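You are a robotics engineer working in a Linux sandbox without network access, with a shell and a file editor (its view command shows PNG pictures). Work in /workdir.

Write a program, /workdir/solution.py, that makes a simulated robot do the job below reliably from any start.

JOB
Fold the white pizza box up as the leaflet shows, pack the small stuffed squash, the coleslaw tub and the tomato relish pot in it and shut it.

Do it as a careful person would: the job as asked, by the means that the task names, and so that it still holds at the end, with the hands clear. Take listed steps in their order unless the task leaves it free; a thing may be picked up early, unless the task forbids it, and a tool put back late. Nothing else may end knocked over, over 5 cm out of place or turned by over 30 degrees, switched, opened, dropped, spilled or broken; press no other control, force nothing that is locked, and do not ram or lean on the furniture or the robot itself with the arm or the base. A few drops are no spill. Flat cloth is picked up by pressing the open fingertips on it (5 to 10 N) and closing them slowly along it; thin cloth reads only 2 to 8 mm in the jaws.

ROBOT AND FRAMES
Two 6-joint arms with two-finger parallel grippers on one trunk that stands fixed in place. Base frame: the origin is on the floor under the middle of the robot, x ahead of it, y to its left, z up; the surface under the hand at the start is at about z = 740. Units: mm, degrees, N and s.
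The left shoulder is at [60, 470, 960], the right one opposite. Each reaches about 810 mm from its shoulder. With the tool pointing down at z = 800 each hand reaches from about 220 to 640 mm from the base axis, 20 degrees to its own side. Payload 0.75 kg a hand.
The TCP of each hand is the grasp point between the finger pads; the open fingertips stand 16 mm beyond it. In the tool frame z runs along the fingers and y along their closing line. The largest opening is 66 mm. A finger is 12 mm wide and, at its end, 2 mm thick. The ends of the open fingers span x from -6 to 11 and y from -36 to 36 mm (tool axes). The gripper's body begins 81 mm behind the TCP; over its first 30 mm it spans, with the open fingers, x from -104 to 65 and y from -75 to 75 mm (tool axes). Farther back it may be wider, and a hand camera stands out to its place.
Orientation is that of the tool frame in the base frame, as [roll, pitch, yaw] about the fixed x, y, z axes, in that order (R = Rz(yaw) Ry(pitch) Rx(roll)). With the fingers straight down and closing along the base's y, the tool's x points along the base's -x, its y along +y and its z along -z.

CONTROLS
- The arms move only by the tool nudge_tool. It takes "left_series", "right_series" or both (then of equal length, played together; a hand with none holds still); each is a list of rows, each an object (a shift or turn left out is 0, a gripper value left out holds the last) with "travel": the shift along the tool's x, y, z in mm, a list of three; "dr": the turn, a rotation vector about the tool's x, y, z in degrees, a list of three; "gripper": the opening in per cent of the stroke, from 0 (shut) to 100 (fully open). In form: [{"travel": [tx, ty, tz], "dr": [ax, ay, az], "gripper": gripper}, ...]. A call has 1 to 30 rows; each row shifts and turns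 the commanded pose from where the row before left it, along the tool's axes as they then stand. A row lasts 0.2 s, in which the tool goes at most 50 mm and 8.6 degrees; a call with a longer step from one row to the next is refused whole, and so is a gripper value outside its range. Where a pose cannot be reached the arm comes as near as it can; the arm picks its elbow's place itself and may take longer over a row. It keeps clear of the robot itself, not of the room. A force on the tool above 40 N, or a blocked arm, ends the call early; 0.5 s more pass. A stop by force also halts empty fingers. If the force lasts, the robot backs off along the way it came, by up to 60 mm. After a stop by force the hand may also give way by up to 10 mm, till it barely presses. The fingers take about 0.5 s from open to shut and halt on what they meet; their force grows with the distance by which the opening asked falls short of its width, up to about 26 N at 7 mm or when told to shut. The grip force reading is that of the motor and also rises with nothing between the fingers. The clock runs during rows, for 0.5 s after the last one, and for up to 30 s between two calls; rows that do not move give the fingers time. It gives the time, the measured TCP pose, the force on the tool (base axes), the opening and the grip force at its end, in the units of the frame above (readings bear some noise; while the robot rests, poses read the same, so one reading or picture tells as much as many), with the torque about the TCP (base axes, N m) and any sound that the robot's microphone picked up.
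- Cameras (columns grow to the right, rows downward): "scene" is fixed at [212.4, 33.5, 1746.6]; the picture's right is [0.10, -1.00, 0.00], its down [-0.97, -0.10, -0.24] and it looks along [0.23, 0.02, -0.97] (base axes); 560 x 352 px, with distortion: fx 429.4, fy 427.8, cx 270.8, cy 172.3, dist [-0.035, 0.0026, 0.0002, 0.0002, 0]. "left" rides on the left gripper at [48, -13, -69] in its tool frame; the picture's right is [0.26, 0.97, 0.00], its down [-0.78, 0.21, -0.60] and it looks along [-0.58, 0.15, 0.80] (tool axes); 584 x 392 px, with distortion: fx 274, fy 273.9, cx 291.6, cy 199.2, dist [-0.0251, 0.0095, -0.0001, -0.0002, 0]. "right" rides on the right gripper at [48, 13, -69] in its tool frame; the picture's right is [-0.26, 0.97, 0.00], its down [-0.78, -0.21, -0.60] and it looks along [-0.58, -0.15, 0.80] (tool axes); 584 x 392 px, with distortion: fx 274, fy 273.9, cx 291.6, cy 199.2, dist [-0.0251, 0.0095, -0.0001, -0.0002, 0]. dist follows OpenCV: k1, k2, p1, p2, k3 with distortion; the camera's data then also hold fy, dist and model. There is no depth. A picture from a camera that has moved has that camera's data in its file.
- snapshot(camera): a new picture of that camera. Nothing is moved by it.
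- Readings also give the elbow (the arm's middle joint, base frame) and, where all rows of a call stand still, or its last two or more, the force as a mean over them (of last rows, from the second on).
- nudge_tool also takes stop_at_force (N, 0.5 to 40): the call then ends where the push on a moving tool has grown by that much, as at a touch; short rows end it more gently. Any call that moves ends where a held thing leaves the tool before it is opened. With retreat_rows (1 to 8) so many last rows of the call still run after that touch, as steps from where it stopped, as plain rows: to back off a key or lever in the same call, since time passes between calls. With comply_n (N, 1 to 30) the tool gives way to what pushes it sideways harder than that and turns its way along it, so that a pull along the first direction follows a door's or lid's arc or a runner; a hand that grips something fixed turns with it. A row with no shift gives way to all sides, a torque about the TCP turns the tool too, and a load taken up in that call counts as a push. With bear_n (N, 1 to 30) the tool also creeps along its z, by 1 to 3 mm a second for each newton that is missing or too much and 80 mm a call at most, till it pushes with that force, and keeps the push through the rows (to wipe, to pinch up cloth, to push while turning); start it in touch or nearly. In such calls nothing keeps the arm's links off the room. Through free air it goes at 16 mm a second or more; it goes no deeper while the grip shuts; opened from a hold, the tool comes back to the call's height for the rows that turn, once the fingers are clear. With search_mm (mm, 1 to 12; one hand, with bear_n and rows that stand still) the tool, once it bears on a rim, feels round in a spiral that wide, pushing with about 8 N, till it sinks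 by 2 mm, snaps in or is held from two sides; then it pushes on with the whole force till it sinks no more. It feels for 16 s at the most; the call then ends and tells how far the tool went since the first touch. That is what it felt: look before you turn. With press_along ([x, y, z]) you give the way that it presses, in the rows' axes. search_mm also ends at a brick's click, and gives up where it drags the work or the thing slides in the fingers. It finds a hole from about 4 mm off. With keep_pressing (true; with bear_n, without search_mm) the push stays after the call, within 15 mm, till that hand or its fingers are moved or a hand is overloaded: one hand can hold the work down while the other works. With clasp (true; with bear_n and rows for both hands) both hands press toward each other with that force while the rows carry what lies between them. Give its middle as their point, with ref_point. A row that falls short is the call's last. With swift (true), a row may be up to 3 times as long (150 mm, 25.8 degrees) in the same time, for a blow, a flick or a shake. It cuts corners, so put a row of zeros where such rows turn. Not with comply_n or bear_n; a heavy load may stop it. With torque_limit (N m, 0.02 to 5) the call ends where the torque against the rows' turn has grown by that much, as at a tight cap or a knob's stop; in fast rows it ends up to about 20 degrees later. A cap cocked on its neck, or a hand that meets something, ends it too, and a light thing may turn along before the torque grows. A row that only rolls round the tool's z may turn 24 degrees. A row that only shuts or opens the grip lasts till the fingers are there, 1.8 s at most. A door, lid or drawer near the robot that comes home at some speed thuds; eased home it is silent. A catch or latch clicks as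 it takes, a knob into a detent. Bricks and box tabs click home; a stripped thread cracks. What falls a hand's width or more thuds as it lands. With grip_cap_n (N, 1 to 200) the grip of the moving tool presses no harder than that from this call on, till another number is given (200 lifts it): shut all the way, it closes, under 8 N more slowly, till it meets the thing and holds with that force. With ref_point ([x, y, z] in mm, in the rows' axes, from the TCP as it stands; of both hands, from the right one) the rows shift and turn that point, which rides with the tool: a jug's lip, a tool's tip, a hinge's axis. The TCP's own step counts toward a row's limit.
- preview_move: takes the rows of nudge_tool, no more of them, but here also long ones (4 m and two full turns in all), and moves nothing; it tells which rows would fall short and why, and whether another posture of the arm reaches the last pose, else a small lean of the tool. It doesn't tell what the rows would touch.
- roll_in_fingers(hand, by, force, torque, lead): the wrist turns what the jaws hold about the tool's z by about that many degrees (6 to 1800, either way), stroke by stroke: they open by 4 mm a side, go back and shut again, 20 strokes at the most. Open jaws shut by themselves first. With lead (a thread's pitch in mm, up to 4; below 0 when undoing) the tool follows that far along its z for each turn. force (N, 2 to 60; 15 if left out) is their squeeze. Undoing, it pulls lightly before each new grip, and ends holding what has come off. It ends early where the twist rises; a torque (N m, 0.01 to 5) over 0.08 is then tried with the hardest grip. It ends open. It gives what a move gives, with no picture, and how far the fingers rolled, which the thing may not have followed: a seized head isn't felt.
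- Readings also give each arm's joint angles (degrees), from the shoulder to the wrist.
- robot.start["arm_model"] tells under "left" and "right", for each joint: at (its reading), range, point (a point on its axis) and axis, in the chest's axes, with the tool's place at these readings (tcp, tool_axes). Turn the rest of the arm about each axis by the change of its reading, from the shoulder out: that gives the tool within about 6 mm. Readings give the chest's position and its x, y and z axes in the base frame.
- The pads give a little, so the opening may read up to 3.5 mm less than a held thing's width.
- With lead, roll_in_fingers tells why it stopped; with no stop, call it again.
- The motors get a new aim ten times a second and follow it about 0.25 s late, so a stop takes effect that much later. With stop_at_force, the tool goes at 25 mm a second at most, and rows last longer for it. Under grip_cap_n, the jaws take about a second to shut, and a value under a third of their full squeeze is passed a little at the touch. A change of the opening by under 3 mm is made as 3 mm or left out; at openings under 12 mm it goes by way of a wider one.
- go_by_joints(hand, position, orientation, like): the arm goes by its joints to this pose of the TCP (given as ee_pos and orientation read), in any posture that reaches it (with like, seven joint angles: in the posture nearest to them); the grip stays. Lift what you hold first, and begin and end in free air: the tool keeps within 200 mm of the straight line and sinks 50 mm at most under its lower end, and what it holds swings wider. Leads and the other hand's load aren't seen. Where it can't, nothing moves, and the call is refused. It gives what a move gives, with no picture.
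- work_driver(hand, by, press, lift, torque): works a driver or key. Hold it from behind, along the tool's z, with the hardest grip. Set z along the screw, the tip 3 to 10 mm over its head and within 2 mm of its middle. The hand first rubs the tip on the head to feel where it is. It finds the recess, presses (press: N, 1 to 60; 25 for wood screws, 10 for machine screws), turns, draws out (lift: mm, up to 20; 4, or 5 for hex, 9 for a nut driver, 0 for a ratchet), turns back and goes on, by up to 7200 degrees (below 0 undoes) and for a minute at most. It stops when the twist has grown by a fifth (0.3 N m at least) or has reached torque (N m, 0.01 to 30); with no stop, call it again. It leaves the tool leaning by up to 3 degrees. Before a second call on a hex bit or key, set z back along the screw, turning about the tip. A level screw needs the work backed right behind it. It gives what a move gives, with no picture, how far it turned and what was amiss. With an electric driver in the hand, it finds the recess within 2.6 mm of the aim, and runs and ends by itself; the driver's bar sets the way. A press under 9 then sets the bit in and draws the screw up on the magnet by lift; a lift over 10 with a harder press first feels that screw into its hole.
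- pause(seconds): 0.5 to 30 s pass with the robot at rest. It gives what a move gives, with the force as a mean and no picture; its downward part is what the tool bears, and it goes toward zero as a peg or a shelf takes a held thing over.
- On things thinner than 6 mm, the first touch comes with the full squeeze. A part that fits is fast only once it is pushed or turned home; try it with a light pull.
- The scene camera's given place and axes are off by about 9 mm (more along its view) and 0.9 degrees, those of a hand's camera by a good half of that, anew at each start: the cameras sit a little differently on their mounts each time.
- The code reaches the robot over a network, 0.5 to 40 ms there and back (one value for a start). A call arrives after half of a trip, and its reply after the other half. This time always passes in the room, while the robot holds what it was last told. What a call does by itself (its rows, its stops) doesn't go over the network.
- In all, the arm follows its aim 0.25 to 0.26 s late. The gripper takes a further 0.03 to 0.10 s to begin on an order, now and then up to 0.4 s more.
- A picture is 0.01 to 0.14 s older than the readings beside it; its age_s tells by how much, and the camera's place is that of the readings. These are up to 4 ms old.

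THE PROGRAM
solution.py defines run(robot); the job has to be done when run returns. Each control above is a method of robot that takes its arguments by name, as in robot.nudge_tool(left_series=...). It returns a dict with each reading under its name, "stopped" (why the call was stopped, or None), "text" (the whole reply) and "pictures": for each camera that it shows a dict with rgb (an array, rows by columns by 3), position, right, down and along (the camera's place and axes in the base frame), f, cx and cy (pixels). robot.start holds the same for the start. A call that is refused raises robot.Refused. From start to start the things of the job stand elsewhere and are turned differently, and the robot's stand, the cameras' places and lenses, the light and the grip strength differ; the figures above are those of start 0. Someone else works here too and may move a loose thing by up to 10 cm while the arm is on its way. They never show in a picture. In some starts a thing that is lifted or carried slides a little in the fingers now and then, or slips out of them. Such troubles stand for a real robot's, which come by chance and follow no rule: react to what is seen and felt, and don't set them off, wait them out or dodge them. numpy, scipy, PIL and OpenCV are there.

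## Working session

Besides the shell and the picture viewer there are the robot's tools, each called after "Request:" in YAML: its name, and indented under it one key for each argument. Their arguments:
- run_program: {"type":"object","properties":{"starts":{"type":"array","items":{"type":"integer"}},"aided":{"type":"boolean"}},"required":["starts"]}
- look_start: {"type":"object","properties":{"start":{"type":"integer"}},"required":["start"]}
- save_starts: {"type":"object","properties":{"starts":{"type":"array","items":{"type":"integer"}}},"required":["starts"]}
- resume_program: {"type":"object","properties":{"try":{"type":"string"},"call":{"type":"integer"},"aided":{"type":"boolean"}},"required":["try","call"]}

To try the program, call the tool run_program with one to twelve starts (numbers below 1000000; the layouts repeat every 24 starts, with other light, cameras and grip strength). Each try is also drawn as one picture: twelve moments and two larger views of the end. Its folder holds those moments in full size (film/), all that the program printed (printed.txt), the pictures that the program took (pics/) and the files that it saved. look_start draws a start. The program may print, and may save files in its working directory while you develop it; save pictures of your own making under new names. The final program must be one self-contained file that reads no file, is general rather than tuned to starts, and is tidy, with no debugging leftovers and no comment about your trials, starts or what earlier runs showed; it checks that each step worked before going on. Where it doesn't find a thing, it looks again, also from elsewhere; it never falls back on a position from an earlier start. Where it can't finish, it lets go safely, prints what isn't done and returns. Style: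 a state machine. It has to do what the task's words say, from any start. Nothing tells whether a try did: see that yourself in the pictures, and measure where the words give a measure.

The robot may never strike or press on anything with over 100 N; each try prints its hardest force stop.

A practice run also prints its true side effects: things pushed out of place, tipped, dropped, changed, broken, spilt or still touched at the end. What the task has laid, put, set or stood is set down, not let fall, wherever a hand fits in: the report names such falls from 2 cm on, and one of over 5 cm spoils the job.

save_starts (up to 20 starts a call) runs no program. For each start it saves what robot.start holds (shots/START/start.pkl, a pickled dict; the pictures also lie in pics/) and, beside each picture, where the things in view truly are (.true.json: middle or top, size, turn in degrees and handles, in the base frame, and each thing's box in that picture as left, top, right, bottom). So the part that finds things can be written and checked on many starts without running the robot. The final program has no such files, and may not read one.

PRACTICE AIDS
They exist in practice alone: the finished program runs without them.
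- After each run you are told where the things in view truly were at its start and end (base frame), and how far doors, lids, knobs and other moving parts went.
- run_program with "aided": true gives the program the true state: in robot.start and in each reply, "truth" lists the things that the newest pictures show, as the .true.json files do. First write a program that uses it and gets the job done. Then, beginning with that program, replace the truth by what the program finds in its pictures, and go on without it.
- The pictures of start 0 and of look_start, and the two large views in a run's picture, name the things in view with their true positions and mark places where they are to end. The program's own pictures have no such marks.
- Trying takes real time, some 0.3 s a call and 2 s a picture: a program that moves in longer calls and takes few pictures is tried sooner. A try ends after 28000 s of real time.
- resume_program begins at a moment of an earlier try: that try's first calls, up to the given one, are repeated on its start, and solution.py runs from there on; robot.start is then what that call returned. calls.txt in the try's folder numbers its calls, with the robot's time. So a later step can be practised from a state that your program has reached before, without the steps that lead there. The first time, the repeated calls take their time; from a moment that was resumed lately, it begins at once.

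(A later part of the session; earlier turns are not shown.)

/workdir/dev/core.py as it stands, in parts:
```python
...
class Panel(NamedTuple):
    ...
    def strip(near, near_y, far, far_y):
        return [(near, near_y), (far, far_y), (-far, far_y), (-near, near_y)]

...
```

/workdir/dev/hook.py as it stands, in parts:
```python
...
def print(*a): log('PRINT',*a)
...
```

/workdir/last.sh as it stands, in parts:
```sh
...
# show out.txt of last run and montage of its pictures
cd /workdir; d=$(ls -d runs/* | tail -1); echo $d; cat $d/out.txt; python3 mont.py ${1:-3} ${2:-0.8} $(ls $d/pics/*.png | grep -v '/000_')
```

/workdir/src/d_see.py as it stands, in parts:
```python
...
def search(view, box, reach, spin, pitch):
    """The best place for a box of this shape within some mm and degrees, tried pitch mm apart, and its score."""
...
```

```bash
cd /workdir; cat > sum.py <<'E'
# sum.py RUN [starts]: one short line for each state visit
import sys,glob,re
for d in sorted(glob.glob('runs/%s_start*'%sys.argv[1]),key=lambda d:int(d.split('start')[1])):
    if sys.argv[2:] and d.split('start')[1] not in sys.argv[2:]: continue
    o=[]; last=None; cur=None
    for l in open(d+'/out.txt'):
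        if l.startswith('=='):
            n,c=l.split()[1],l.split()[3]
            o.append(('\n  %s '%n.upper() if n!=last else '')+'|'+c); last=n
        elif l.startswith(' STEP'):
            m=re.search(r"STEP (\w+) (.*) margin (\S+)",l); c=re.search(r"'crease': '(\w+)'",l); cur=c and c[1]; o.append((cur or m[1][:3])+('!'+m[3] if int(m[3])<25 else ''))
        elif l.startswith(' CARRY'): m=re.search(r'CARRY (\w).*-> \[(\S+?)\.\d (\S+?)\.\d\] (\S+)',l); o.append('>%s%s,%s,%s'%m.groups())
        elif l.startswith('  LOOK'):
            if 'FAILED' in l: o.append('?')
            else:
                m=re.search(r'err \[(\S+) (\S+)\] (\S+)',l)
                if m and 'scene' not in l and (max(abs(float(m[1])),abs(float(m[2])))>9 or abs(float(m[3]))>3): o.append('ERR(%s,%s,%s)'%m.groups())
                for n,a,t in re.findall(r'(\w+) (-?\d+)\((-?\d+)\)~',l):
                    if n==cur or abs(int(a)-int(t))>9: o.append(('%s=%s'%(n,t) if n!=cur else t) +('' if abs(int(a)-int(t))<5 else '[est %s]'%a)) if not o[-1].endswith(']') or n==cur else 0
        elif l.startswith('  STOP'): o.append('S'+(re.search(r'at (\d+) N',l)[1] if ' N ' in l else 'h'))
        elif l.startswith('PRINT'): o.append('"'+l.split(':')[-1].strip()[:40]+'"')
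        elif l.startswith('   heard'): o.append('<'+l[10:].strip()[:24]+'>')
        elif l.startswith(('END','Trace')): o.append('\n  '+l.strip())
    print(d.split('start')[1],' '.join(o).replace(' |','|'))
E
python3 sum.py 089
```

```text
0 
  SURVEY|0 
  RAISE_SIDES|16 >D396,-170,-5 fs 13|39 fs Sh 28|54 fs 66|70 fs 86|86 >S420,-170,-20 ns 15|110 ns 29|125 ns 68|141 ns 86|157 
  TURN_EARS|157 Orb S40|166 Orb|177 Orb S40|185 Orb|196 Orb S40|206 
  CREASE_ROLL|206 >S396,-190,20 wt 5|229 wt 5 8|245 wt 8 9|260 wt 9 10[est 15] 10[est 16]|277 wt 10[est 15] 10[est 15] 12[est 22] 12[est 22]|294 wt 12[est 22] 12[est 21] Sh 11[est 25]|309 wt 11[est 25] 11[est 24] 17[est 40] 17[est 40]|326 wt 17[est 40] 17[est 39] 36[est 75] 36[est 75]|344 
  RAISE_FRONT|344 fw wt=36[est 75] ? 11 wt=36[est 73]|358 fw wt=36[est 73] 22[est 15]|373 fw ns=73[est 85] 22[est 17] ? ns=75[est 85] 42 wt=29[est 59]|393 
  LOCK_FRONT|393 Loc nfe=72[est 61] S42 S51 S51 S50 S53 S48 ? ? ? nfe=76[est 89]|423 
  SQUARE_EARS|423 Sec nfe=76[est 89]|434 Sec nfe=76[est 89]|444 
  BEND_FLAPS|444 >S492,10,-20 ? nfe=76[est 89] ? ffe=71[est 89] fwg ffe=71[est 89] 19|473 fwg ffe=71[est 89] 43|488 nw ffe=71[est 89] 19|504 nw ffe=71[est 89] 36|520 nw ffe=71[est 89] 53|536 fl ffe=71[est 89] 16|552 fl ffe=71[est 89] 57|566 fl ffe=71[est 89] 103|583 
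  END call 583 t 901 cpu 52 ns=85 fs=74 nfe=80 ffe=71 nbe=92 fbe=91 fw=38 wt=36 iw=50 nw=53 fwg=43 fl=103
9 
  SURVEY|0 
  RAISE_SIDES|16 ns 18|30 ns 38|43 ns Sh 69[est 62]|58 ns 87|72 >S372,-210,-10 fs 15|94 fs 32|107 fs 70|123 fs 88|139 
  TURN_EARS|139 Orb|148 Orb|158 >S444,-210,-30 Orb|176 Orb|188 
  CREASE_ROLL|188 >S396,-250,0 wt 6|211 wt 6 9|225 wt 9 12|241 wt 12 19 19|257 wt 24|272 wt 24 31|287 wt 31 73 73|306 
  RAISE_FRONT|306 fw 15|321 fw Sh ns=76[est 87] 30|336 fw ns=76[est 87] 45|355 
  LOCK_FRONT|355 Loc Sh <click, click>|381 
  SQUARE_EARS|381 Sec|392 Sec|402 
  BEND_FLAPS|402 fl 21|417 fl Sh 64|433 fl 103|447 >S324,-450,20 nw 21[est 14] 21|473 nw 47|487 fwg 20|502 fwg ? 41|516 
  END call 516 t 804 cpu 42 ns=90 fs=90 nfe=90 ffe=90 nbe=100 fbe=96 fw=90 wt=82 iw=97 nw=46 fwg=41 fl=103
12 
  SURVEY|0 
  RAISE_SIDES|16 fs 15|31 fs Sh 30|45 fs 72|61 fs 88|77 >S456,-250,-30 ns 14|101 ns 29|116 ns 72|130 ns 86|144 
  TURN_EARS|144 Orb S40|154 Orb|164 Orb|175 >S420,-310,-10 Orb|192 
  CREASE_ROLL|192 wt 5|207 wt 5 6|222 wt 6 8|237 wt 8 10[est 19] 10[est 19]|254 wt 10[est 18] 10[est 18] Sh 12[est 28]|269 wt 12[est 28] 12[est 26] 13[est 76] 13[est 79]|287 
  RAISE_FRONT|287 fw wt=13[est 76] ? 9 wt=13[est 74]|303 fw wt=13[est 74] ? ns=71[est 85] 22 wt=13[est 79]|317 fw ns=71[est 85] ? ns=73[est 85] 40[est 30]|336 fw ns=73[est 85] 40[est 30] 39[est 30] Sh nfe=74[est 62] 45[est 36]|355 
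  LOCK_FRONT|355 Loc ns=76[est 90] ? ? ? ? ? "the box is not to be seen"|386 
  SQUARE_EARS|386 Sec nfe=64[est 89] "the box was not where it had been"|389 Sec nfe=64[est 89]|398 Sec nfe=62[est 89]|407 
  BEND_FLAPS|407 fl nfe=62[est 89] 19|422 fl nfe=62[est 89] 62|437 fl nfe=62[est 89] 103|451 >S552,-450,-90 ? nfe=62[est 89] ? ? nfe=63[est 88] fwg nfe=63[est 88] 4[est 11] 4[est 11]|484 fwg nfe=63[est 88] 4[est 11] 5[est 16]|499 fwg nfe=63[est 88] 5[est 15] 5[est 13] S49 nfe=63[est 88] 12[est 20]|512 fwg nfe=63[est 88] 12[est 18] 10[est 15] S47 nfe=63[est 88] 8[est 19]|525 fwg nfe=63[est 88] 8[est 18] ? nfe=63[est 88] 7[est 18]|541 fwg nfe=63[est 88] 7[est 16] 7[est 13] S44 nfe=63[est 88] 8[est 19]|554 fwg nfe=63[est 88] 8[est 17] 8[est 15] S48 nfe=63[est 88] 8[est 19]|567 fwg nfe=63[est 88] 8[est 17] 8[est 15] S44 nfe=63[est 88] 7[est 19]|578 fwg nfe=63[est 88] 7[est 18] 7[est 16] S47 nfe=63[est 88] 10[est 19]|591 fwg nfe=63[est 88] 10[est 18] 10[est 16] 34|606 fwg nfe=63[est 88] ? nfe=63[est 88] 50|623 nw nfe=70[est 88] 1 nfe=71[est 88] 1|641 nw nfe=71[est 88] 3|657 nw nfe=72[est 88] 3 nfe=72[est 88] 13|673 nw nfe=72[est 88] S46 nfe=72[est 88] 8 "the job got no further than 'bend flaps'" 
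  END call 685 t 1040 cpu 116 ns=71 fs=84 nfe=72 ffe=82 nbe=91 fbe=92 fw=49 wt=12 iw=64 nw=8 fwg=50 fl=103
18 
  SURVEY|0 
  RAISE_SIDES|16 ns 13|31 ns 33|44 ns 70|60 ns 86|74 >S468,-270,-40 fs 17|96 fs S40 20|110 fs 34|125 fs 72|140 fs 87|155 
  TURN_EARS|155 Orb|166 Orb|177 Orb|186 Orb|195 
  CREASE_ROLL|195 >S444,-370,-20 wt 6 6|220 wt 10|235 wt 10 15 15|252 wt Sh 18|267 wt 18 24|281 wt 24 72[est 77] 72|300 
  RAISE_FRONT|300 fw 15|314 fw ns=76[est 86] 18|334 fw ns=76[est 86] ? ns=75[est 86] 23|353 fw ns=75[est 86] ? ns=74[est 86] 28|372 fw ns=74[est 86] ? Sh 43|389 
  LOCK_FRONT|389 Loc ns=78[est 89] Sh <click, click>|414 
  SQUARE_EARS|414 Sec|423 Sec|432 
  BEND_FLAPS|432 fwg ? 20|446 fwg 20 45|460 fl 21|474 fl 40|490 fl 73|505 fl 103|521 >S420,-430,20 nw 19[est 12] 19|549 nw 19 ? 33|565 nw 33 54|581 
  END call 581 t 967 cpu 52 ns=89 fs=90 nfe=90 ffe=90 nbe=97 fbe=97 fw=90 wt=82 iw=97 nw=54 fwg=45 fl=103
22 
  SURVEY|0 
  RAISE_SIDES|16 fs!21 17|31 fs 30|46 fs 41|62 >D312,-310,-0 S40 fs!22 74|84 fs!22 88|98 >D396,-250,-1 S40 S40 >D396,-390,-1 S40 S40 >D396,-250,-1 S40 ns!4 "a move fell short"|128 "there is no room to work at the box"|129 "there is no room to work at the box"|130 "there is no room to work at the box"|131 "there is no room to work at the box"|131 "there is no room to work at the box"|131 "there is no room to work at the box" "the job got no further than 'raise sides" 
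  END call 131 t 194 cpu 15 fs=87
```

```bash
cd /workdir; sed -n '/call 192 t/,/call 237 t/p' runs/089_start12/out.txt | cut -c1-190 | grep -v "travel\|home_in"; cat dev/p4.py | head -68
```

```text
== turn_ears call 192 t 315 cpu 19 angles ns=86 fs=83 nfe=62 ffe=69 nbe=66 fbe=67
== crease_roll call 192 t 315 cpu 19 angles ns=86 fs=83 nfe=62 ffe=69 nbe=66 fbe=67
 STEP Stroke {'crease': 'wt', 'finger': 1, 'middle': array([15.0, 135.6, 2.8])} margin 50 at [418.9 -303.9] -11 cpu 0.0
  LOOK 45 right 49 0.85 blur 1.0 moved [-0.3 -0.2] 0.3 err [-0.9 2.8] 0.4 rise -0.3 [0.1 0.2] 0.1s
   197 rock:1328<land r e [-0.5 0.0 -0.5] tip [12.7 129.7 7.1] F [4.7 4.2 19.3] op 65.9/0 box 419,-307 -11
   198 rock:1330<land r e [-2.9 -1.9 -1.2] tip [11.9 128.2 1.8] F [4.5 6.6 12.8] op 65.1/0 box 418,-307 -11
  LOOK 46 right 25 0.82 blur 0.7 moved [-0.9 -0.6] -0.1 err [-0.9 2.4] 0.3 rise -0.2 [-0.0 0.3] 0.1s
   200 land:1319<carry_out r e [-3.2 -2.4 -0.0] tip [10.7 127.5 2.6] F [0.8 4.8 25.5] op 64.4/0 box 418,-308 -11
   201 bend:1345<carry_out r e [-2.9 -2.2 -0.2] tip [11.7 128.3 2.7] F [1.1 5.0 23.5] op 62.4/12 box 417,-309 -11
   202 bend:1346<carry_out r e [-3.1 -1.7 -0.3] tip [11.5 128.1 2.6] F [4.4 7.6 20.8] op 61.6/10 wt=7 iw=7 box 417,-309 -11
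   203 bend:1346<carry_out r e [-2.8 -1.8 0.2] tip [11.7 128.1 3.1] F [2.9 5.8 23.4] op 60.8/10 wt=14 iw=14 box 417,-309 -11
   204 bend:1346<carry_out r e [-3.4 -1.3 -0.1] tip [10.8 131.3 3.6] F [5.9 10.2 17.9] op 56.2/9 wt=21 iw=18 box 417,-310 -11
   205 straighten:1375<carry_out r e [-3.3 -0.7 -0.1] tip [11.2 132.1 2.4] F [-3.4 -3.7 23.3] op 65.5/0 wt=5 iw=2 box 416,-311 -11
   206 withdraw:1158<carry_out r e [-2.8 -1.7 -8.8] tip [8.4 124.2 79.1] F [-0.7 0.2 -2.4] op 65.5/0 box 420,-309 -11
  LOOK 47 right 60 0.87 blur 0.9 moved [2.3 -2.1] 0.1 err [-0.9 1.9] 0.4 rise -0.3 [0.1 -0.1] nfe 62(61)~5.0 ffe 69(68)~0.4 wt 5(5)~3.9 iw 1(2)~4.3 0.5s
== crease_roll call 207 t 332 cpu 20 angles ns=86 fs=85 nfe=62 ffe=69 nbe=66 fbe=67 wt=5
 STEP Stroke {'crease': 'wt', 'finger': 1, 'middle': array([15.0, 135.6, 2.8])} margin 49 at [419.4 -307.0] -11 cpu 0.0
  LOOK 48 right 50 0.85 blur 0.9 moved [0.0 0.4] -0.0 err [-0.9 2.2] 0.4 rise -0.1 [0.2 -0.1] nfe 62(61)~5.0 wt 4(5)~2.7 iw 1(2)~3.0 0.3s
   212 rock:1328<land r e [1.6 2.0 -0.1] tip [14.7 130.7 7.5] F [3.8 4.6 21.0] op 65.5/0 box 420,-309 -11
   213 rock:1330<land r e [-0.7 -0.4 -0.8] tip [13.0 128.4 2.2] F [6.2 8.2 12.5] op 64.7/0 box 420,-309 -11
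  LOOK 49 right 27 0.79 blur 0.7 moved [0.7 -0.2] -0.3 err [-0.2 2.1] 0.1 rise 0.1 [-0.5 0.2] fs 87(83)~1.5 nfe 62(61)~5.0 iw 2(2)~2.1 0.2s
   215 land:1319<carry_out r e [-1.8 -0.8 -0.0] tip [14.1 129.6 2.9] F [-0.4 4.9 26.9] op 64.0/0 box 419,-310 -11
   216 bend:1345<carry_out r e [-2.0 -0.5 -0.1] tip [13.8 129.5 2.9] F [3.1 9.2 24.5] op 60.8/10 box 419,-310 -11
   217 bend:1346<carry_out r e [-2.2 -0.8 0.3] tip [13.6 128.4 3.2] F [1.1 5.5 22.4] op 60.1/11 wt=12 iw=9 box 419,-310 -11
   218 bend:1346<carry_out r e [-1.7 -1.4 0.1] tip [13.9 128.1 3.1] F [2.0 4.0 24.4] op 58.9/10 wt=19 iw=15 box 419,-310 -11
   219 bend:1346<carry_out r e [-1.6 -0.1 0.2] tip [14.0 130.6 3.8] F [3.2 7.2 19.5] op 55.4/7 wt=24 iw=22 box 419,-310 -11
   220 straighten:1375<carry_out r e [-1.1 0.3 0.2] tip [13.5 131.1 3.0] F [-3.0 -1.9 21.7] op 65.5/0 wt=6 iw=4 box 419,-311 -11
   221 withdraw:1158<carry_out r e [-0.4 -1.8 -5.6] tip [11.9 123.0 82.5] F [0.7 0.2 -3.0] op 65.9/0 box 422,-310 -11
  LOOK 50 right 59 0.88 blur 0.9 moved [2.1 -0.2] 0.2 err [-0.3 2.5] 0.4 rise -0.8 [0.4 -0.1] nfe 62(61)~5.0 ffe 69(68)~0.4 wt 7(6)~3.9 iw 2(4)~4.2 0.6s
== crease_roll call 222 t 350 cpu 22 angles ns=86 fs=85 nfe=62 ffe=69 nbe=66 fbe=66 wt=7
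 STEP Stroke {'crease': 'wt', 'finger': 1, 'middle': array([15.0, 135.6, 2.8])} margin 50 at [422.2 -307.5] -11 cpu 0.0
  LOOK 51 right 52 0.85 blur 0.9 moved [0.1 -0.1] 0.0 err [-0.2 2.4] 0.4 rise 0.2 [0.0 -0.1] nfe 62(61)~5.0 wt 7(6)~2.7 iw 2(4)~3.0 0.4s
   228 touch:1173<land r e [-1.6 -4.2 -1.0] tip [13.0 125.9 2.1] F [-1.3 -1.9 21.4] op 65.9/0 box 421,-312 -11
  LOOK 52 right 30 0.88 blur 0.7 moved [-1.1 -1.6] -0.1 err [-0.7 2.9] 0.3 rise -0.2 [-0.1 0.4] nfe 62(61)~5.0 iw 3(5)~2.0 0.2s
   230 land:1319<carry_out r e [-1.2 -0.9 -0.2] tip [12.6 125.5 2.7] F [5.5 9.9 27.7] op 64.7/0 box 421,-312 -11
   231 bend:1345<carry_out r e [-1.3 -0.6 -0.1] tip [12.5 125.4 2.8] F [7.3 10.0 20.4] op 64.4/10 box 421,-312 -11
   232 bend:1346<carry_out r e [-4.0 -4.0 -0.2] tip [13.2 125.3 2.8] F [2.7 4.1 21.4] op 63.2/11 wt=13 iw=11 box 419,-316 -10
   233 bend:1346<carry_out r e [-3.5 -4.4 0.6] tip [13.7 125.3 3.5] F [2.9 3.6 23.0] op 61.6/11 wt=19 iw=18 box 419,-316 -10
   234 bend:1346<carry_out r e [-4.3 -2.2 -0.6] tip [13.5 131.0 3.4] F [2.3 4.9 23.7] op 55.4/7 wt=24 iw=23 box 418,-317 -10
   235 straighten:1375<carry_out r e [-3.5 0.2 0.0] tip [13.8 131.5 2.7] F [-4.9 -4.7 27.2] op 65.9/0 wt=8 iw=8 box 418,-317 -10
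   236 withdraw:1158<carry_out r e [-3.0 -3.0 -10.1] tip [10.9 122.3 78.1] F [1.1 0.1 -2.4] op 65.9/0 box 422,-316 -10
  LOOK 53 right 56 0.86 blur 0.9 moved [1.6 -4.4] 0.8 err [-0.8 2.2] 0.1 rise -0.3 [0.0 -0.1] nfe 62(61)~5.0 ffe 69(68)~0.4 wt 12(8)~3.9 iw 3(8)~4.3 0.6s
== crease_roll call 237 t 372 cpu 23 angles ns=86 fs=85 nfe=62 ffe=69 nbe=66 fbe=66 wt=12
def sind(a): return np.sin(np.radians(a))
def cosd(a): return np.cos(np.radians(a))
class Fold:
    def __init__(s,b,cr,out,d,side=None,soft=10,V=28,H=0,top=47,cap=10):
        s.b=b; s.cr=cr; s.out=out; s.ax=np.cross(out,Z); s.d=d; s.soft=soft; s.V=V; s.H=H; s.top=top; s.cap=cap; s.a=0; s.hold=0
        s.side=side or pick(b,[lambda f,t=t:rv(s.ax*t)@frame(-Z,out*f) for t in(0,top)],cr); s.R=frame(-Z,out*s.side)
    def W(s,tau,w,V=None,up=0,H=0,g=None,a=None):
        V=s.V if V is None else V; A=s.cr-s.out*(s.a if a is None else a)+Z*(1.4+up)
        return at(A,rv(s.ax*tau)@s.R,w,-s.side,-Z*V-s.out*H,g)
    def span(s,phi,tau):
        """opening with the flap's edge on the outer finger"""
        h=s.d*sind(phi-tau)-s.a*sind(tau); return s.a*cosd(tau)+s.d*cosd(phi-tau)-.1*h+1.4*abs(sind(phi-tau))
    def stuck(s,rest,tau): return tau+np.degrees(np.arcsin(min(1,(s.a*sind(tau)+s.d*sind(rest))/s.d)))
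    def far(s,rest): return 66-s.d*cosd(rest)+.1*s.d*sind(rest)-(4 if rest<5 else 1)
    def land(s,a,tau,o=0):
        s.a=a; b=s.b
        travel(b,s.W(tau,66,0,80,a=a-o)); b.go(right=[s.W(tau,66,0,10,a=a-o),s.W(tau,66,0,6)],free=True,turn=8)
        b.go(right=[s.W(tau,66,0),s.W(tau,66)],tag='load')
    def shift(s,a,tau=0):
        s.b.go(right=[s.W(tau,66,0),s.W(tau,66,0,6),s.W(tau,66,0,6,a=a)],free=True); s.a=a
        s.b.go(right=[s.W(tau,66,0),s.W(tau,66)],tag='load')
    def follow(s,slip=0):
        s.cr=s.cr+s.out*((s.b.R.tip(-s.side)-s.cr)@s.out+s.a-slip)
    def stroke(s,rest,goal,slack=11):
        b=s.b; top=s.top if rest>5 else s.top-3; t0=0 if rest>5 else -2.3; ts=np.linspace(t0,top,10); slides=s.stuck(rest,top)>top+42
        path=[(t,s.span(min(goal,s.stuck(rest,t),t+max(45,rest+(goal-top-rest)*t/top)),t)) for t in ts]
        b.go(right=[s.W(*path[0],H=s.H,g=path[0][1]-slack)]*3,grip_cap_n=s.cap,tag='grip')
        b.go(right=[s.W(t,w-2,H=s.H,g=w-slack) for t,w in path[1:]],tag='stroke')
        phi=s.stuck(rest,top)
        if slides and goal>100:
            w=s.span(goal,top); b.go(right=[s.W(top,x,H=s.H) for x in np.linspace(b.R.op,w,5)[1:]]+[s.W(top,w,H=s.H)],tag='close',grip_cap_n=14)
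            ph=np.arange(top,top+100.); phi=ph[np.argmin(abs(s.span(ph,top)-b.R.op))]
        if s.hold: b.pause(s.hold)
        w=b.R.op
        b.go(right=[s.W(top,w,22,g=w+4)]+[s.W(t,66-max(0,62-w)*max(0,t/top)**(1.4 if rest>5 else 4),20) for t in np.linspace(top,0,7)[1:-1]]+[s.W(0,66,18)],turn=8,tag='back %.0f'%phi)
        return phi
    def arc(s,phi,r):
        x,z=s.a+r*cosd(phi)+2.4*sind(phi),r*sind(phi)-2.4*cosd(phi)-1.4
        return min(s.top,np.degrees(np.arctan2(z,x))),np.hypot(x,z)
    def sweep(s,goal,r=28,hold=2):
        b=s.b; pts=[(15,62),(28,54)]+[s.arc(p,r) for p in np.linspace(110,goal,6)]
        b.go(right=[s.W(t,w,26,H=s.H) for t,w in pts],tag='sweep',grip_cap_n=200); b.pause(hold)
        b.go(right=[s.W(t,min(66,w+3),18) for t,w in pts[-2::-1]]+[s.W(3,66,14)],turn=8,tag='back')
    def leave(s):
        s.b.go(right=[s.W(3,66,0),s.W(3,66,0,5,a=s.a-6),s.W(3,66,0,80,a=s.a-6)],turn=8,tag='left',free=True)
    def ratchet(s,goal,rest=0):
        s.land(s.far(rest),-2.3 if rest<5 else 0,0 if rest<5 else 8)
        for i in range(6):
            phi=s.stroke(rest,goal); rest=.56*(phi-s.soft); s.follow(6)
            if phi>goal-12: break
            s.shift(s.far(rest))
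        return rest
def lock(b,al,de,X=-10,r=42):
    C,B=box(b); out=B@[0,1,0]; ax=np.cross(out,Z); R=frame(-Z,out)
    y0=86.6+49*cosd(al)+r*cosd(de)+2.4*sind(de); z0=1.4+49*sind(al)+r*sind(de)-2.4*cosd(de)
    def W(y,z,tau,w,V=0,g=None): return at(C+B@[X,y,z],rv(ax*tau)@R,w,-1,-Z*V,g)
    travel(b,W(y0+6,z0+35,-35,66)); b.go(right=[W(y0+4,z0+5,-35,66)],free=True,tag='pre')
    b.go(right=[W(y0,z0,-35,66,1),W(y0-10,z0-4,-35,60,2)],step=6,tag='1',grip_cap_n=200)
    b.go(right=[W(72,68,-35,44,4)],step=6,tag='2')
    b.go(right=[W(60,60,-28,40,6)],step=6,tag='3')
    b.go(right=[W(52,51,-20,38,8)],step=6,tag='3b')
    b.go(right=[W(50,40,-13,36,8)],step=6,tag='4')
    if b.R.F[2]>22: return
    b.go(right=[W(52,29,-7,33,8),W(57,21,0,28,6)],step=6,tag='5')
    if b.last['stopped']: return
    b.go(right=[W(64,15,2,21,5),W(70,13,4,14,4)],step=6,tag='6')
    b.go(right=[W(77,12,5,8,4,g=0)]*4,step=6,tag='7'); b.snap('right')
    b.go(right=[W(72,14,3,20)],tag='open'); b.go(right=[W(60,14,0,44),W(60,85,0,44),W(50,100,0,66)],tag='up',free=True)
```

```bash
cd /workdir; cut -c1-200 runs/036_*/out.txt | head -50; ls runs/036_*; grep -n "Fold(" dev/e2[0-9].py | cut -c1-260 | head; sed -n '/call 272 t/,/call 306 t/p' runs/089_start9/out.txt | cut -c1-190 | grep -v "travel\|home_in"
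```

```text
load r e [-0.8 -0.2 -0.5] tips [424.0 -42.3 739.8] [415.0 -107.1 742.2] F [5.9 6.9 27.6] op 65.5 0.0 rfe=72 lfe=72 rs=77 ls=81 rbe=65 lbe=70 box 408,-234,741 -8 0
grip r e [-1.1 0.1 -0.3] tips [423.2 -44.9 740.0] [414.7 -107.9 742.4] F [7.5 12.0 22.1] op 63.6 9.2 box 407,-235,742 -8 0
stroke r e [-8.6 -1.3 -3.5] tips [412.4 -69.2 778.7] [407.1 -106.6 741.6] F [3.4 7.0 14.2] op 53.0 4.7 iw=12 wt=38 box 406,-242,741 -8 0
back 52 r e [-3.2 -1.0 -1.0] tips [421.5 -43.3 741.3] [412.6 -108.2 742.3] F [3.5 5.6 12.7] op 65.5 0.0 iw=0 wt=16 box 405,-243,742 -8 0
load r e [-0.6 -2.8 -0.6] tips [422.8 -56.2 742.3] [413.7 -121.4 742.0] F [7.6 8.9 23.0] op 65.9 0.1 box 405,-244,742 -8 0
grip r e [-0.9 -3.3 -0.6] tips [422.2 -57.2 742.2] [413.4 -122.1 742.2] F [4.9 8.0 20.6] op 65.5 9.0 box 405,-244,742 -7 0
stroke r e [-9.3 -3.2 -2.7] tips [410.2 -84.5 777.5] [404.6 -120.6 741.9] F [3.4 7.5 15.7] op 51.1 7.3 iw=12 wt=54 box 403,-254,742 -7 0
back 77 r e [-4.0 -4.4 -1.2] tips [419.7 -58.6 741.2] [409.5 -122.5 742.1] F [-5.6 -5.6 19.9] op 64.7 2.3 iw=1 wt=26 box 402,-258,742 -6 0
load r e [-2.4 -3.1 -0.7] tips [418.6 -71.6 742.0] [410.0 -134.2 742.2] F [5.4 4.1 21.3] op 63.2 0.1 box 402,-258,742 -6 0
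grip r e [-2.6 -4.8 -0.8] tips [418.1 -75.2 741.8] [410.0 -134.4 742.3] F [5.6 7.2 23.9] op 59.7 0.7 box 402,-258,741 -6 0
stroke r e [-7.8 -6.0 -3.8] tips [408.2 -110.1 767.5] [404.5 -136.0 741.8] F [1.2 1.6 16.4] op 36.7 0.1 iw=13 wt=87 box 402,-262,741 -6 0
close r e [-7.4 -2.7 -2.6] tips [405.9 -126.1 749.4] [404.6 -134.6 740.8] F [1.5 3.3 14.9] op 12.1 0.0 iw=11 wt=116 lfe=74 rfe=74 box 402,-262,741 -6 0
back 137 r e [-1.7 -6.6 -1.1] tips [419.8 -74.6 741.3] [409.8 -138.3 742.2] F [-3.3 -5.4 18.2] op 64.4 1.3 iw=3 wt=61 lfe=72 rfe=72 box 401,-265,742 -6 0
load r e [-0.3 -3.5 -0.4] tips [416.8 -101.0 742.3] [407.8 -165.8 742.4] F [4.5 3.2 23.0] op 65.5 0.0 box 401,-265,742 -6 0
sweep r e [-2.9 -2.7 6.1] tips [407.6 -146.7 752.9] [404.7 -167.4 748.3] F [-6.5 -4.5 28.6] op 21.4 13.5 iw=-1 wt=143 lfe=85 rfe=85 box 398,-268,742 -5 0
pause box 398,-268,742 -5 0
back r e [-0.9 -7.0 -0.8] tips [416.6 -104.4 745.3] [406.6 -169.5 742.2] F [-3.5 -4.4 16.8] op 65.9 1.3 iw=3 wt=81 lfe=72 rfe=72 box 398,-269,742 -5 0
left r e [-2.1 0.9 -0.3] tips [415.9 -90.7 826.0] [406.6 -155.4 822.4] F [-0.1 0.0 -3.4] op 65.5 0.0 box 398,-268,742 -5 0
calls.txt
film
film.png
log.pkl
out.txt
pics
printed.txt
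shots.pkl
solution.py
dev/e21.py:3:    C,B=box(b); L=Fold(b,C+B@[-10,135.6,1.4],B@[0,1,0],53,1,soft=20)
dev/e22.py:3:    C,B=box(b); L=Fold(b,C+B@[-10,86.6,1.4],B@[0,1,0],51,1)
dev/e24.py:2:    C,B=box(b); L=Fold(b,C+B@[101.5*sx,0,1.4],B@[sx,0,0],48.6)
dev/e25.py:5:    C,B=box(b); L=Fold(b,C+B@[-10,135.6,1.4],B@[0,1,0],53,1,soft=12)
dev/e26.py:3:    C,B=box(b); L=Fold(b,C+B@[-10,135.6,1.4],B@[0,1,0],53,1,soft=22,V=30,cap=8)
dev/e26.py:6:    C,B=box(b); L=Fold(b,C+B@[-10,86.6,1.4],B@[0,1,0],51,1,V=30)
dev/e27.py:3:    C,B=box(b); L=Fold(b,C+B@[-10,86.6,1.4],B@[0,1,0],51,1,V=30)
dev/e28.py:2:    C,B=box(b); L=Fold(b,C+B@[X,86.6,1.4],B@[0,1,0],51,1)
== crease_roll call 272 t 421 cpu 27 angles ns=88 fs=89 nfe=72 ffe=69 nbe=67 fbe=68 wt=22
 STEP Stroke {'crease': 'wt', 'finger': 1, 'middle': array([15.0, 135.6, 2.8])} margin 48 at [392.4 -269.1] 0 cpu 0.0
  LOOK 63 right 40 0.81 blur 1.0 moved [0.1 0.3] 0.1 err [-1.4 2.2] -0.6 rise 0.1 [0.1 -0.1] wt 21(24)~2.7 iw 2(-0)~3.0 0.1s
   278 touch:1173<land r e [-1.1 -3.1 -0.7] tip [13.7 120.1 2.3] F [0.5 1.8 21.2] op 65.6/0 box 394,-271 1
  LOOK 64 right 31 0.79 blur 0.7 moved [-0.7 0.3] -0.4 err [-2.0 2.6] -1.0 rise -0.1 [-0.2 0.2] iw 2(-0)~2.0 0.1s
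   280 land:1319<carry_out r e [-1.5 -0.3 -0.3] tip [13.8 120.1 2.7] F [4.0 7.9 31.4] op 65.1/0 box 394,-271 1
   281 bend:1345<carry_out r e [-3.1 -2.8 -0.5] tip [14.2 119.8 2.7] F [6.3 8.1 21.9] op 64.5/9 box 392,-273 1
   282 bend:1346<carry_out r e [-4.6 -1.6 -0.7] tip [12.5 124.5 2.5] F [-0.7 2.4 22.0] op 57.2/9 wt=40 iw=6 box 392,-275 1
   283 bend:1346<carry_out r e [-4.0 -1.3 -0.5] tip [13.1 125.5 3.2] F [-2.4 -1.0 22.1] op 52.1/6 wt=56 iw=11 box 392,-275 1
   284 bend:1346<carry_out r e [-3.5 7.7 -1.3] tip [13.9 135.0 3.6] F [0.5 3.3 20.9] op 45.1/4 wt=66 box 392,-275 1
   285 straighten:1375<carry_out r e [-3.9 7.4 0.8] tip [14.2 135.7 2.9] F [0.2 4.2 17.9] op 64.8/0 wt=31 iw=0 box 389,-278 0
   286 withdraw:1158<carry_out r e [-6.0 -3.1 -4.4] tip [10.7 122.2 83.5] F [-0.9 0.1 -3.3] op 65.9/0 box 390,-280 0
  LOOK 65 right 54 0.89 blur 1.0 moved [-3.5 -10.3] -0.1 err [-1.6 1.3] -0.1 rise -0.1 [0.2 -0.2] nfe 71(70)~0.9 ffe 69(68)~0.4 wt 28(31)~3.9 iw 2(0)~4.2 0.6s
== crease_roll call 287 t 448 cpu 28 angles ns=88 fs=89 nfe=71 ffe=69 nbe=67 fbe=68 wt=28
 STEP Stroke {'crease': 'wt', 'finger': 1, 'middle': array([15.0, 135.6, 2.8])} margin 47 at [388.4 -278.7] -0 cpu 0.0
  LOOK 66 right 47 0.85 blur 1.0 moved [0.1 -0.0] -0.0 err [-1.5 1.3] -0.2 rise -0.2 [0.1 -0.0] wt 28(31)~2.7 iw 3(0)~2.9 0.1s
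   293 touch:1173<land r e [-0.6 -2.2 -0.8] tip [13.2 116.8 2.3] F [0.8 1.1 21.7] op 65.9/0 box 390,-280 0
  LOOK 67 right 36 0.83 blur 0.7 moved [-0.6 0.6] -0.3 err [-2.1 1.9] -0.4 rise -0.1 [-0.2 0.2] 0.1s
   295 land:1319<carry_out r e [-0.7 -0.4 -0.4] tip [13.2 116.7 2.7] F [5.8 7.4 29.2] op 65.1/0 box 390,-280 0
   296 bend:1345<carry_out r e [-1.7 -2.1 -0.1] tip [13.3 117.6 3.1] F [4.8 7.6 18.9] op 63.7/9 box 389,-282 0
   297 bend:1346<carry_out r e [-2.9 -3.5 -0.4] tip [14.0 116.7 2.7] F [-0.9 0.7 23.9] op 58.3/8 wt=50 iw=6 box 389,-283 1
   298 bend:1346<carry_out r e [-2.3 -4.5 -1.2] tip [14.4 119.1 3.5] F [1.4 -0.3 16.4] op 45.6/2 wt=74 iw=11 box 389,-283 1
   299 bend:1346<carry_out r e [-1.5 -3.5 -3.6] tip [15.3 119.4 3.1] F [-1.4 -3.5 19.9] op 35.4/0 wt=99 box 389,-282 1
   300 bend:1350<carry_out r e [-2.1 0.9 -0.8] tip [15.6 119.8 3.1] F [1.3 0.0 17.7] op 11.6/0 nfe=83 ffe=83 wt=132 iw=8 box 388,-281 1
   302 straighten:1375<carry_out r e [-4.3 1.2 0.4] tip [15.7 120.4 3.0] F [0.8 2.1 15.9] op 64.8/0 nfe=71 ffe=69 wt=73 iw=1 box 386,-282 1
   303 withdraw:1158<carry_out r e [-4.4 -3.0 0.1] tip [13.2 111.9 88.0] F [0.2 -0.2 -2.1] op 65.6/0 box 386,-282 0
  LOOK 68 right 50 0.90 blur 1.4 moved [-3.1 -3.0] 0.4 err [-1.2 0.9] -0.0 rise 0.3 [-0.4 -0.1] nfe 71(71)~5.0 ffe 68(69)~0.6 wt 71(73)~4.1 iw 2(1)~4.6 0.8s
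  LOOK 69 right 157 0.91 blur 0.9 moved [-0.9 1.4] 0.1 err [-2.0 2.3] 0.1 rise 2.2 [-0.1 0.0] nfe 72(71)~1.6 wt 72(73)~2.9 iw 3(1)~3.4 0.6s
== crease_roll call 306 t 478 cpu 30 angles ns=87 fs=88 nfe=72 ffe=69 nbe=66 fbe=67 wt=72
```

```bash
cd /workdir; sed -n '/call 225 t/,/call 272 t/p' runs/089_start9/out.txt | cut -c1-170 | grep -E "bend|straigh|land:1319|=="; echo; sed -n '/call 144 t/,/call 154 t/p' runs/089_start12/out.txt | cut -c1-170 | grep -v "^=="; sed -n '/call 177 t/,/call 185 t/p' runs/089_start0/out.txt | cut -c1-170| grep -v "^=="; grep -A7 -m1 "CARRY" runs/089_start22/out.txt | cut -c1-170
```

```text
== crease_roll call 225 t 365 cpu 24 angles ns=87 fs=89 nfe=73 ffe=69 nbe=67 fbe=71 wt=6
   234 land:1319<carry_out r e [-4.5 -1.0 0.1] tip [12.6 126.2 2.6] F [0.8 5.2 25.3] op 64.5/0 box 399,-252 0
   235 bend:1345<carry_out r e [-4.8 -1.1 -0.3] tip [12.2 125.7 2.6] F [2.2 4.9 24.6] op 63.7/11 box 399,-252 0
   236 bend:1346<carry_out r e [-5.1 -0.9 -0.2] tip [11.8 125.2 2.5] F [2.3 5.4 23.9] op 62.9/11 wt=17 iw=4 box 399,-252 0
   237 bend:1346<carry_out r e [-4.9 -1.6 -0.1] tip [11.9 124.9 2.7] F [2.4 5.1 23.6] op 61.3/11 wt=25 iw=10 box 399,-252 0
   238 bend:1346<carry_out r e [-5.7 0.7 -1.1] tip [11.7 132.0 2.9] F [0.4 2.3 21.6] op 54.3/8 wt=33 iw=13 box 398,-254 0
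   239 straighten:1375<carry_out r e [-4.3 3.7 0.4] tip [12.8 132.8 2.8] F [-4.6 -2.9 27.4] op 65.3/0 wt=12 iw=-1 box 398,-254 0
== crease_roll call 241 t 384 cpu 25 angles ns=88 fs=89 nfe=71 ffe=69 nbe=67 fbe=72 wt=10
   248 land:1319<carry_out r e [-1.9 -0.6 -0.4] tip [14.2 125.0 2.6] F [6.8 9.8 30.4] op 64.5/0 box 400,-254 0
   249 bend:1345<carry_out r e [-2.7 -1.1 -0.0] tip [13.5 125.1 3.0] F [8.1 10.8 19.7] op 64.0/9 box 400,-255 0
   250 bend:1346<carry_out r e [-5.4 -4.5 -0.0] tip [12.6 124.9 2.9] F [-1.1 1.9 28.1] op 62.6/8 wt=25 iw=7 box 398,-259 0
   251 bend:1346<carry_out r e [-5.7 -3.9 0.2] tip [12.1 127.2 3.4] F [0.3 1.2 17.0] op 57.5/5 wt=38 iw=13 box 398,-259 0
   252 bend:1346<carry_out r e [-4.8 3.5 -1.2] tip [13.4 136.9 3.9] F [0.5 1.7 22.5] op 49.4/7 wt=49 box 398,-259 0
   253 straighten:1375<carry_out r e [-4.6 4.9 0.5] tip [14.5 137.8 2.8] F [1.0 4.2 18.7] op 64.8/0 wt=19 iw=-0 box 397,-261 0
== crease_roll call 257 t 403 cpu 26 angles ns=88 fs=88 nfe=71 ffe=68 nbe=67 fbe=68 wt=18
   265 land:1319<carry_out r e [-0.1 -0.5 -0.4] tip [14.3 121.9 2.5] F [6.0 8.7 29.3] op 65.1/0 box 397,-262 0
   266 bend:1345<carry_out r e [-1.3 -1.6 -0.2] tip [13.2 122.6 2.9] F [4.9 8.6 18.6] op 64.5/9 box 397,-264 0
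   267 bend:1346<carry_out r e [-3.1 -3.4 -0.5] tip [14.6 122.1 2.4] F [-0.8 -0.9 28.0] op 61.8/8 wt=34 iw=6 box 396,-266 1
   268 bend:1346<carry_out r e [-3.4 -0.9 0.1] tip [14.1 127.3 3.8] F [2.8 6.4 12.5] op 53.5/7 wt=48 iw=11 box 396,-266 1
   269 bend:1346<carry_out r e [-2.8 5.3 -1.7] tip [15.2 136.4 3.4] F [-2.1 1.5 23.9] op 47.0/3 wt=58 box 396,-268 1
   270 straighten:1375<carry_out r e [-2.7 6.9 0.6] tip [17.1 137.6 2.8] F [1.0 3.1 20.4] op 64.8/0 wt=24 iw=-0 box 394,-270 1
== crease_roll call 272 t 421 cpu 27 angles ns=88 fs=89 nfe=72 ffe=69 nbe=67 fbe=68 wt=22

 STEP Orbit {'corner': (-1, 1), 'finger': -1} margin 38 at [449.5 -256.8] -30 cpu 0.0
   145 travel:406<approach r e [-0.6 0.7 -0.5] tip [-78.4 54.9 78.6] F [1.5 3.5 -1.9] op 65.5/0 box 450,-258 -30
  LOOK 35 right 43 0.73 blur 1.1 moved [0.3 0.3] 0.6 err [-0.8 1.1] 0.7 rise 0.4 [-0.0 0.0] nbe -9(-6)~5.0 0.6s
   147 home_in:384<carry_out r e [-1.6 0.1 3.3] tip [-79.7 53.7 15.3] F [0.7 0.3 1.9] op 65.5/0 box 450,-258 -30
   148 home_in:388<carry_out r e [-0.9 -2.5 -4.8] tip [-78.9 51.1 7.2] F [-0.3 -1.8 1.3] op 65.5/0 box 450,-258 -30
   149 home_in:388<carry_out r e [-0.9 -3.0 -4.9] tip [-78.9 50.6 7.2] F [0.0 -0.2 -0.2] op 65.5/0 box 450,-258 -30
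   150 touch:1173<carry_out r e [-0.4 -1.5 -0.0] tip [-78.3 52.6 4.2] F [-1.0 -0.0 18.1] op 65.1/0 box 450,-258 -30
  STOP stopped in row 16 (right hand): the force on the tool passed its limit at 40 N (the readings are from after th
   151 carry_out:1426<step r e [0.0 0.0 0.0] tip [-74.8 48.7 3.7] F [-0.7 0.3 1.3] op 22.2/0 ns=80 nfe=115 box 450,-258 -30
   152 carry_out:1428<step r e [2.6 -5.0 -0.1] tip [-75.3 49.7 3.1] F [-1.4 -6.4 27.4] op 51.9/0 nfe=70 box 449,-259 -30
   153 withdraw:1158<carry_out r e [0.2 -2.7 -3.2] tip [-77.9 51.5 75.1] F [-1.1 -4.0 0.3] op 65.9/0 nfe=61 box 450,-259 -30
  LOOK 36 right 39 0.76 blur 0.9 moved [-0.1 0.1] -0.1 err [-1.3 2.1] 0.6 rise -0.7 [-0.3 -0.2] ns 81(80)~0.7 nfe 62(61)~0.5 nbe -9(-6)~5.0 0.6s
 STEP Orbit {'corner': (1, 1), 'finger': 1} margin 25 at [418.2 -168.4] -19 cpu 0.0
   178 travel:406<approach r e [-1.8 -0.5 -2.0] tip [73.1 54.9 77.7] F [-4.7 -4.9 0.4] op 65.7/0 box 419,-171 -19
  LOOK 41 right 49 0.78 blur 1.0 moved [0.2 -0.7] -0.2 err [-1.4 1.5] -0.4 rise 1.0 [-0.0 0.1] 0.1s
   180 home_in:384<carry_out r e [0.0 -0.2 0.7] tip [75.5 54.2 12.9] F [0.2 0.6 1.6] op 65.7/0 box 419,-171 -19
   181 touch:1173<carry_out r e [0.0 -0.7 -1.1] tip [75.5 54.3 3.2] F [0.9 -0.1 18.7] op 65.0/0 box 419,-171 -19
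  STOP stopped in row 13 (right hand): the force on the tool passed its limit at 40 N (the readings are from after th
   182 carry_out:1426<step r e [0.0 0.0 0.0] tip [73.6 62.9 5.3] F [-5.0 -5.4 1.1] op 35.4/0 fs=81 ffe=73 box 414,-180 -19
   183 carry_out:1428<step r e [-2.7 -2.9 -0.4] tip [75.5 62.7 2.7] F [-4.5 -6.6 26.4] op 51.7/0 ffe=57 box 413,-181 -19
   184 withdraw:1158<carry_out r e [-0.0 -0.5 -3.6] tip [77.7 65.3 74.2] F [-4.2 -6.2 0.5] op 65.6/0 ffe=44 box 413,-181 -19
  LOOK 42 right 37 0.77 blur 0.9 moved [-4.2 -10.8] -0.3 err [-3.3 2.2] -0.7 rise -1.5 [0.1 -0.1] fs 80(80)~0.6 ffe 45(44)~0.4 0.7s
 CARRY Drag [0.0 -72.0 2.8] [276.4 -295.6] -0 -> [312.0 -310.0] -0
   63 travel:406<approach r e [1.6 -0.1 -4.4] tip [2.0 -68.6 78.4] F [3.4 1.4 -0.7] op 65.5/0 box 277,-299 -1
  LOOK 18 right 58 0.79 blur 1.2 moved [-0.8 0.2] 0.0 err [-1.4 3.5] 0.7 rise 1.2 [0.2 0.2] fbe 0(0)~1.4 0.2s
   65 carry:992<g r e [4.0 -0.5 -3.5] tip [3.4 -69.0 7.3] F [-0.1 0.7 2.4] op 65.5/0 box 277,-299 -1
   66 touch:1173<carry r e [4.8 0.4 0.5] tip [4.3 -67.9 3.3] F [-1.6 -3.4 37.3] op 64.7/0 box 277,-299 -1
  STOP stopped in row 4 (right hand): the force on the tool passed its limit at 40 N (the readings are from after the
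   67 carry:995<g r e [0.0 0.0 0.0] tip [5.1 -68.1 3.3] F [2.0 -0.8 5.2] op 65.5/0 box 285,-302 -1
   68 withdraw:1158<carry r e [-3.5 1.8 -3.6] tip [18.3 -75.8 79.2] F [0.2 -0.3 -2.6] op 65.5/0 box 291,-304 -1
```

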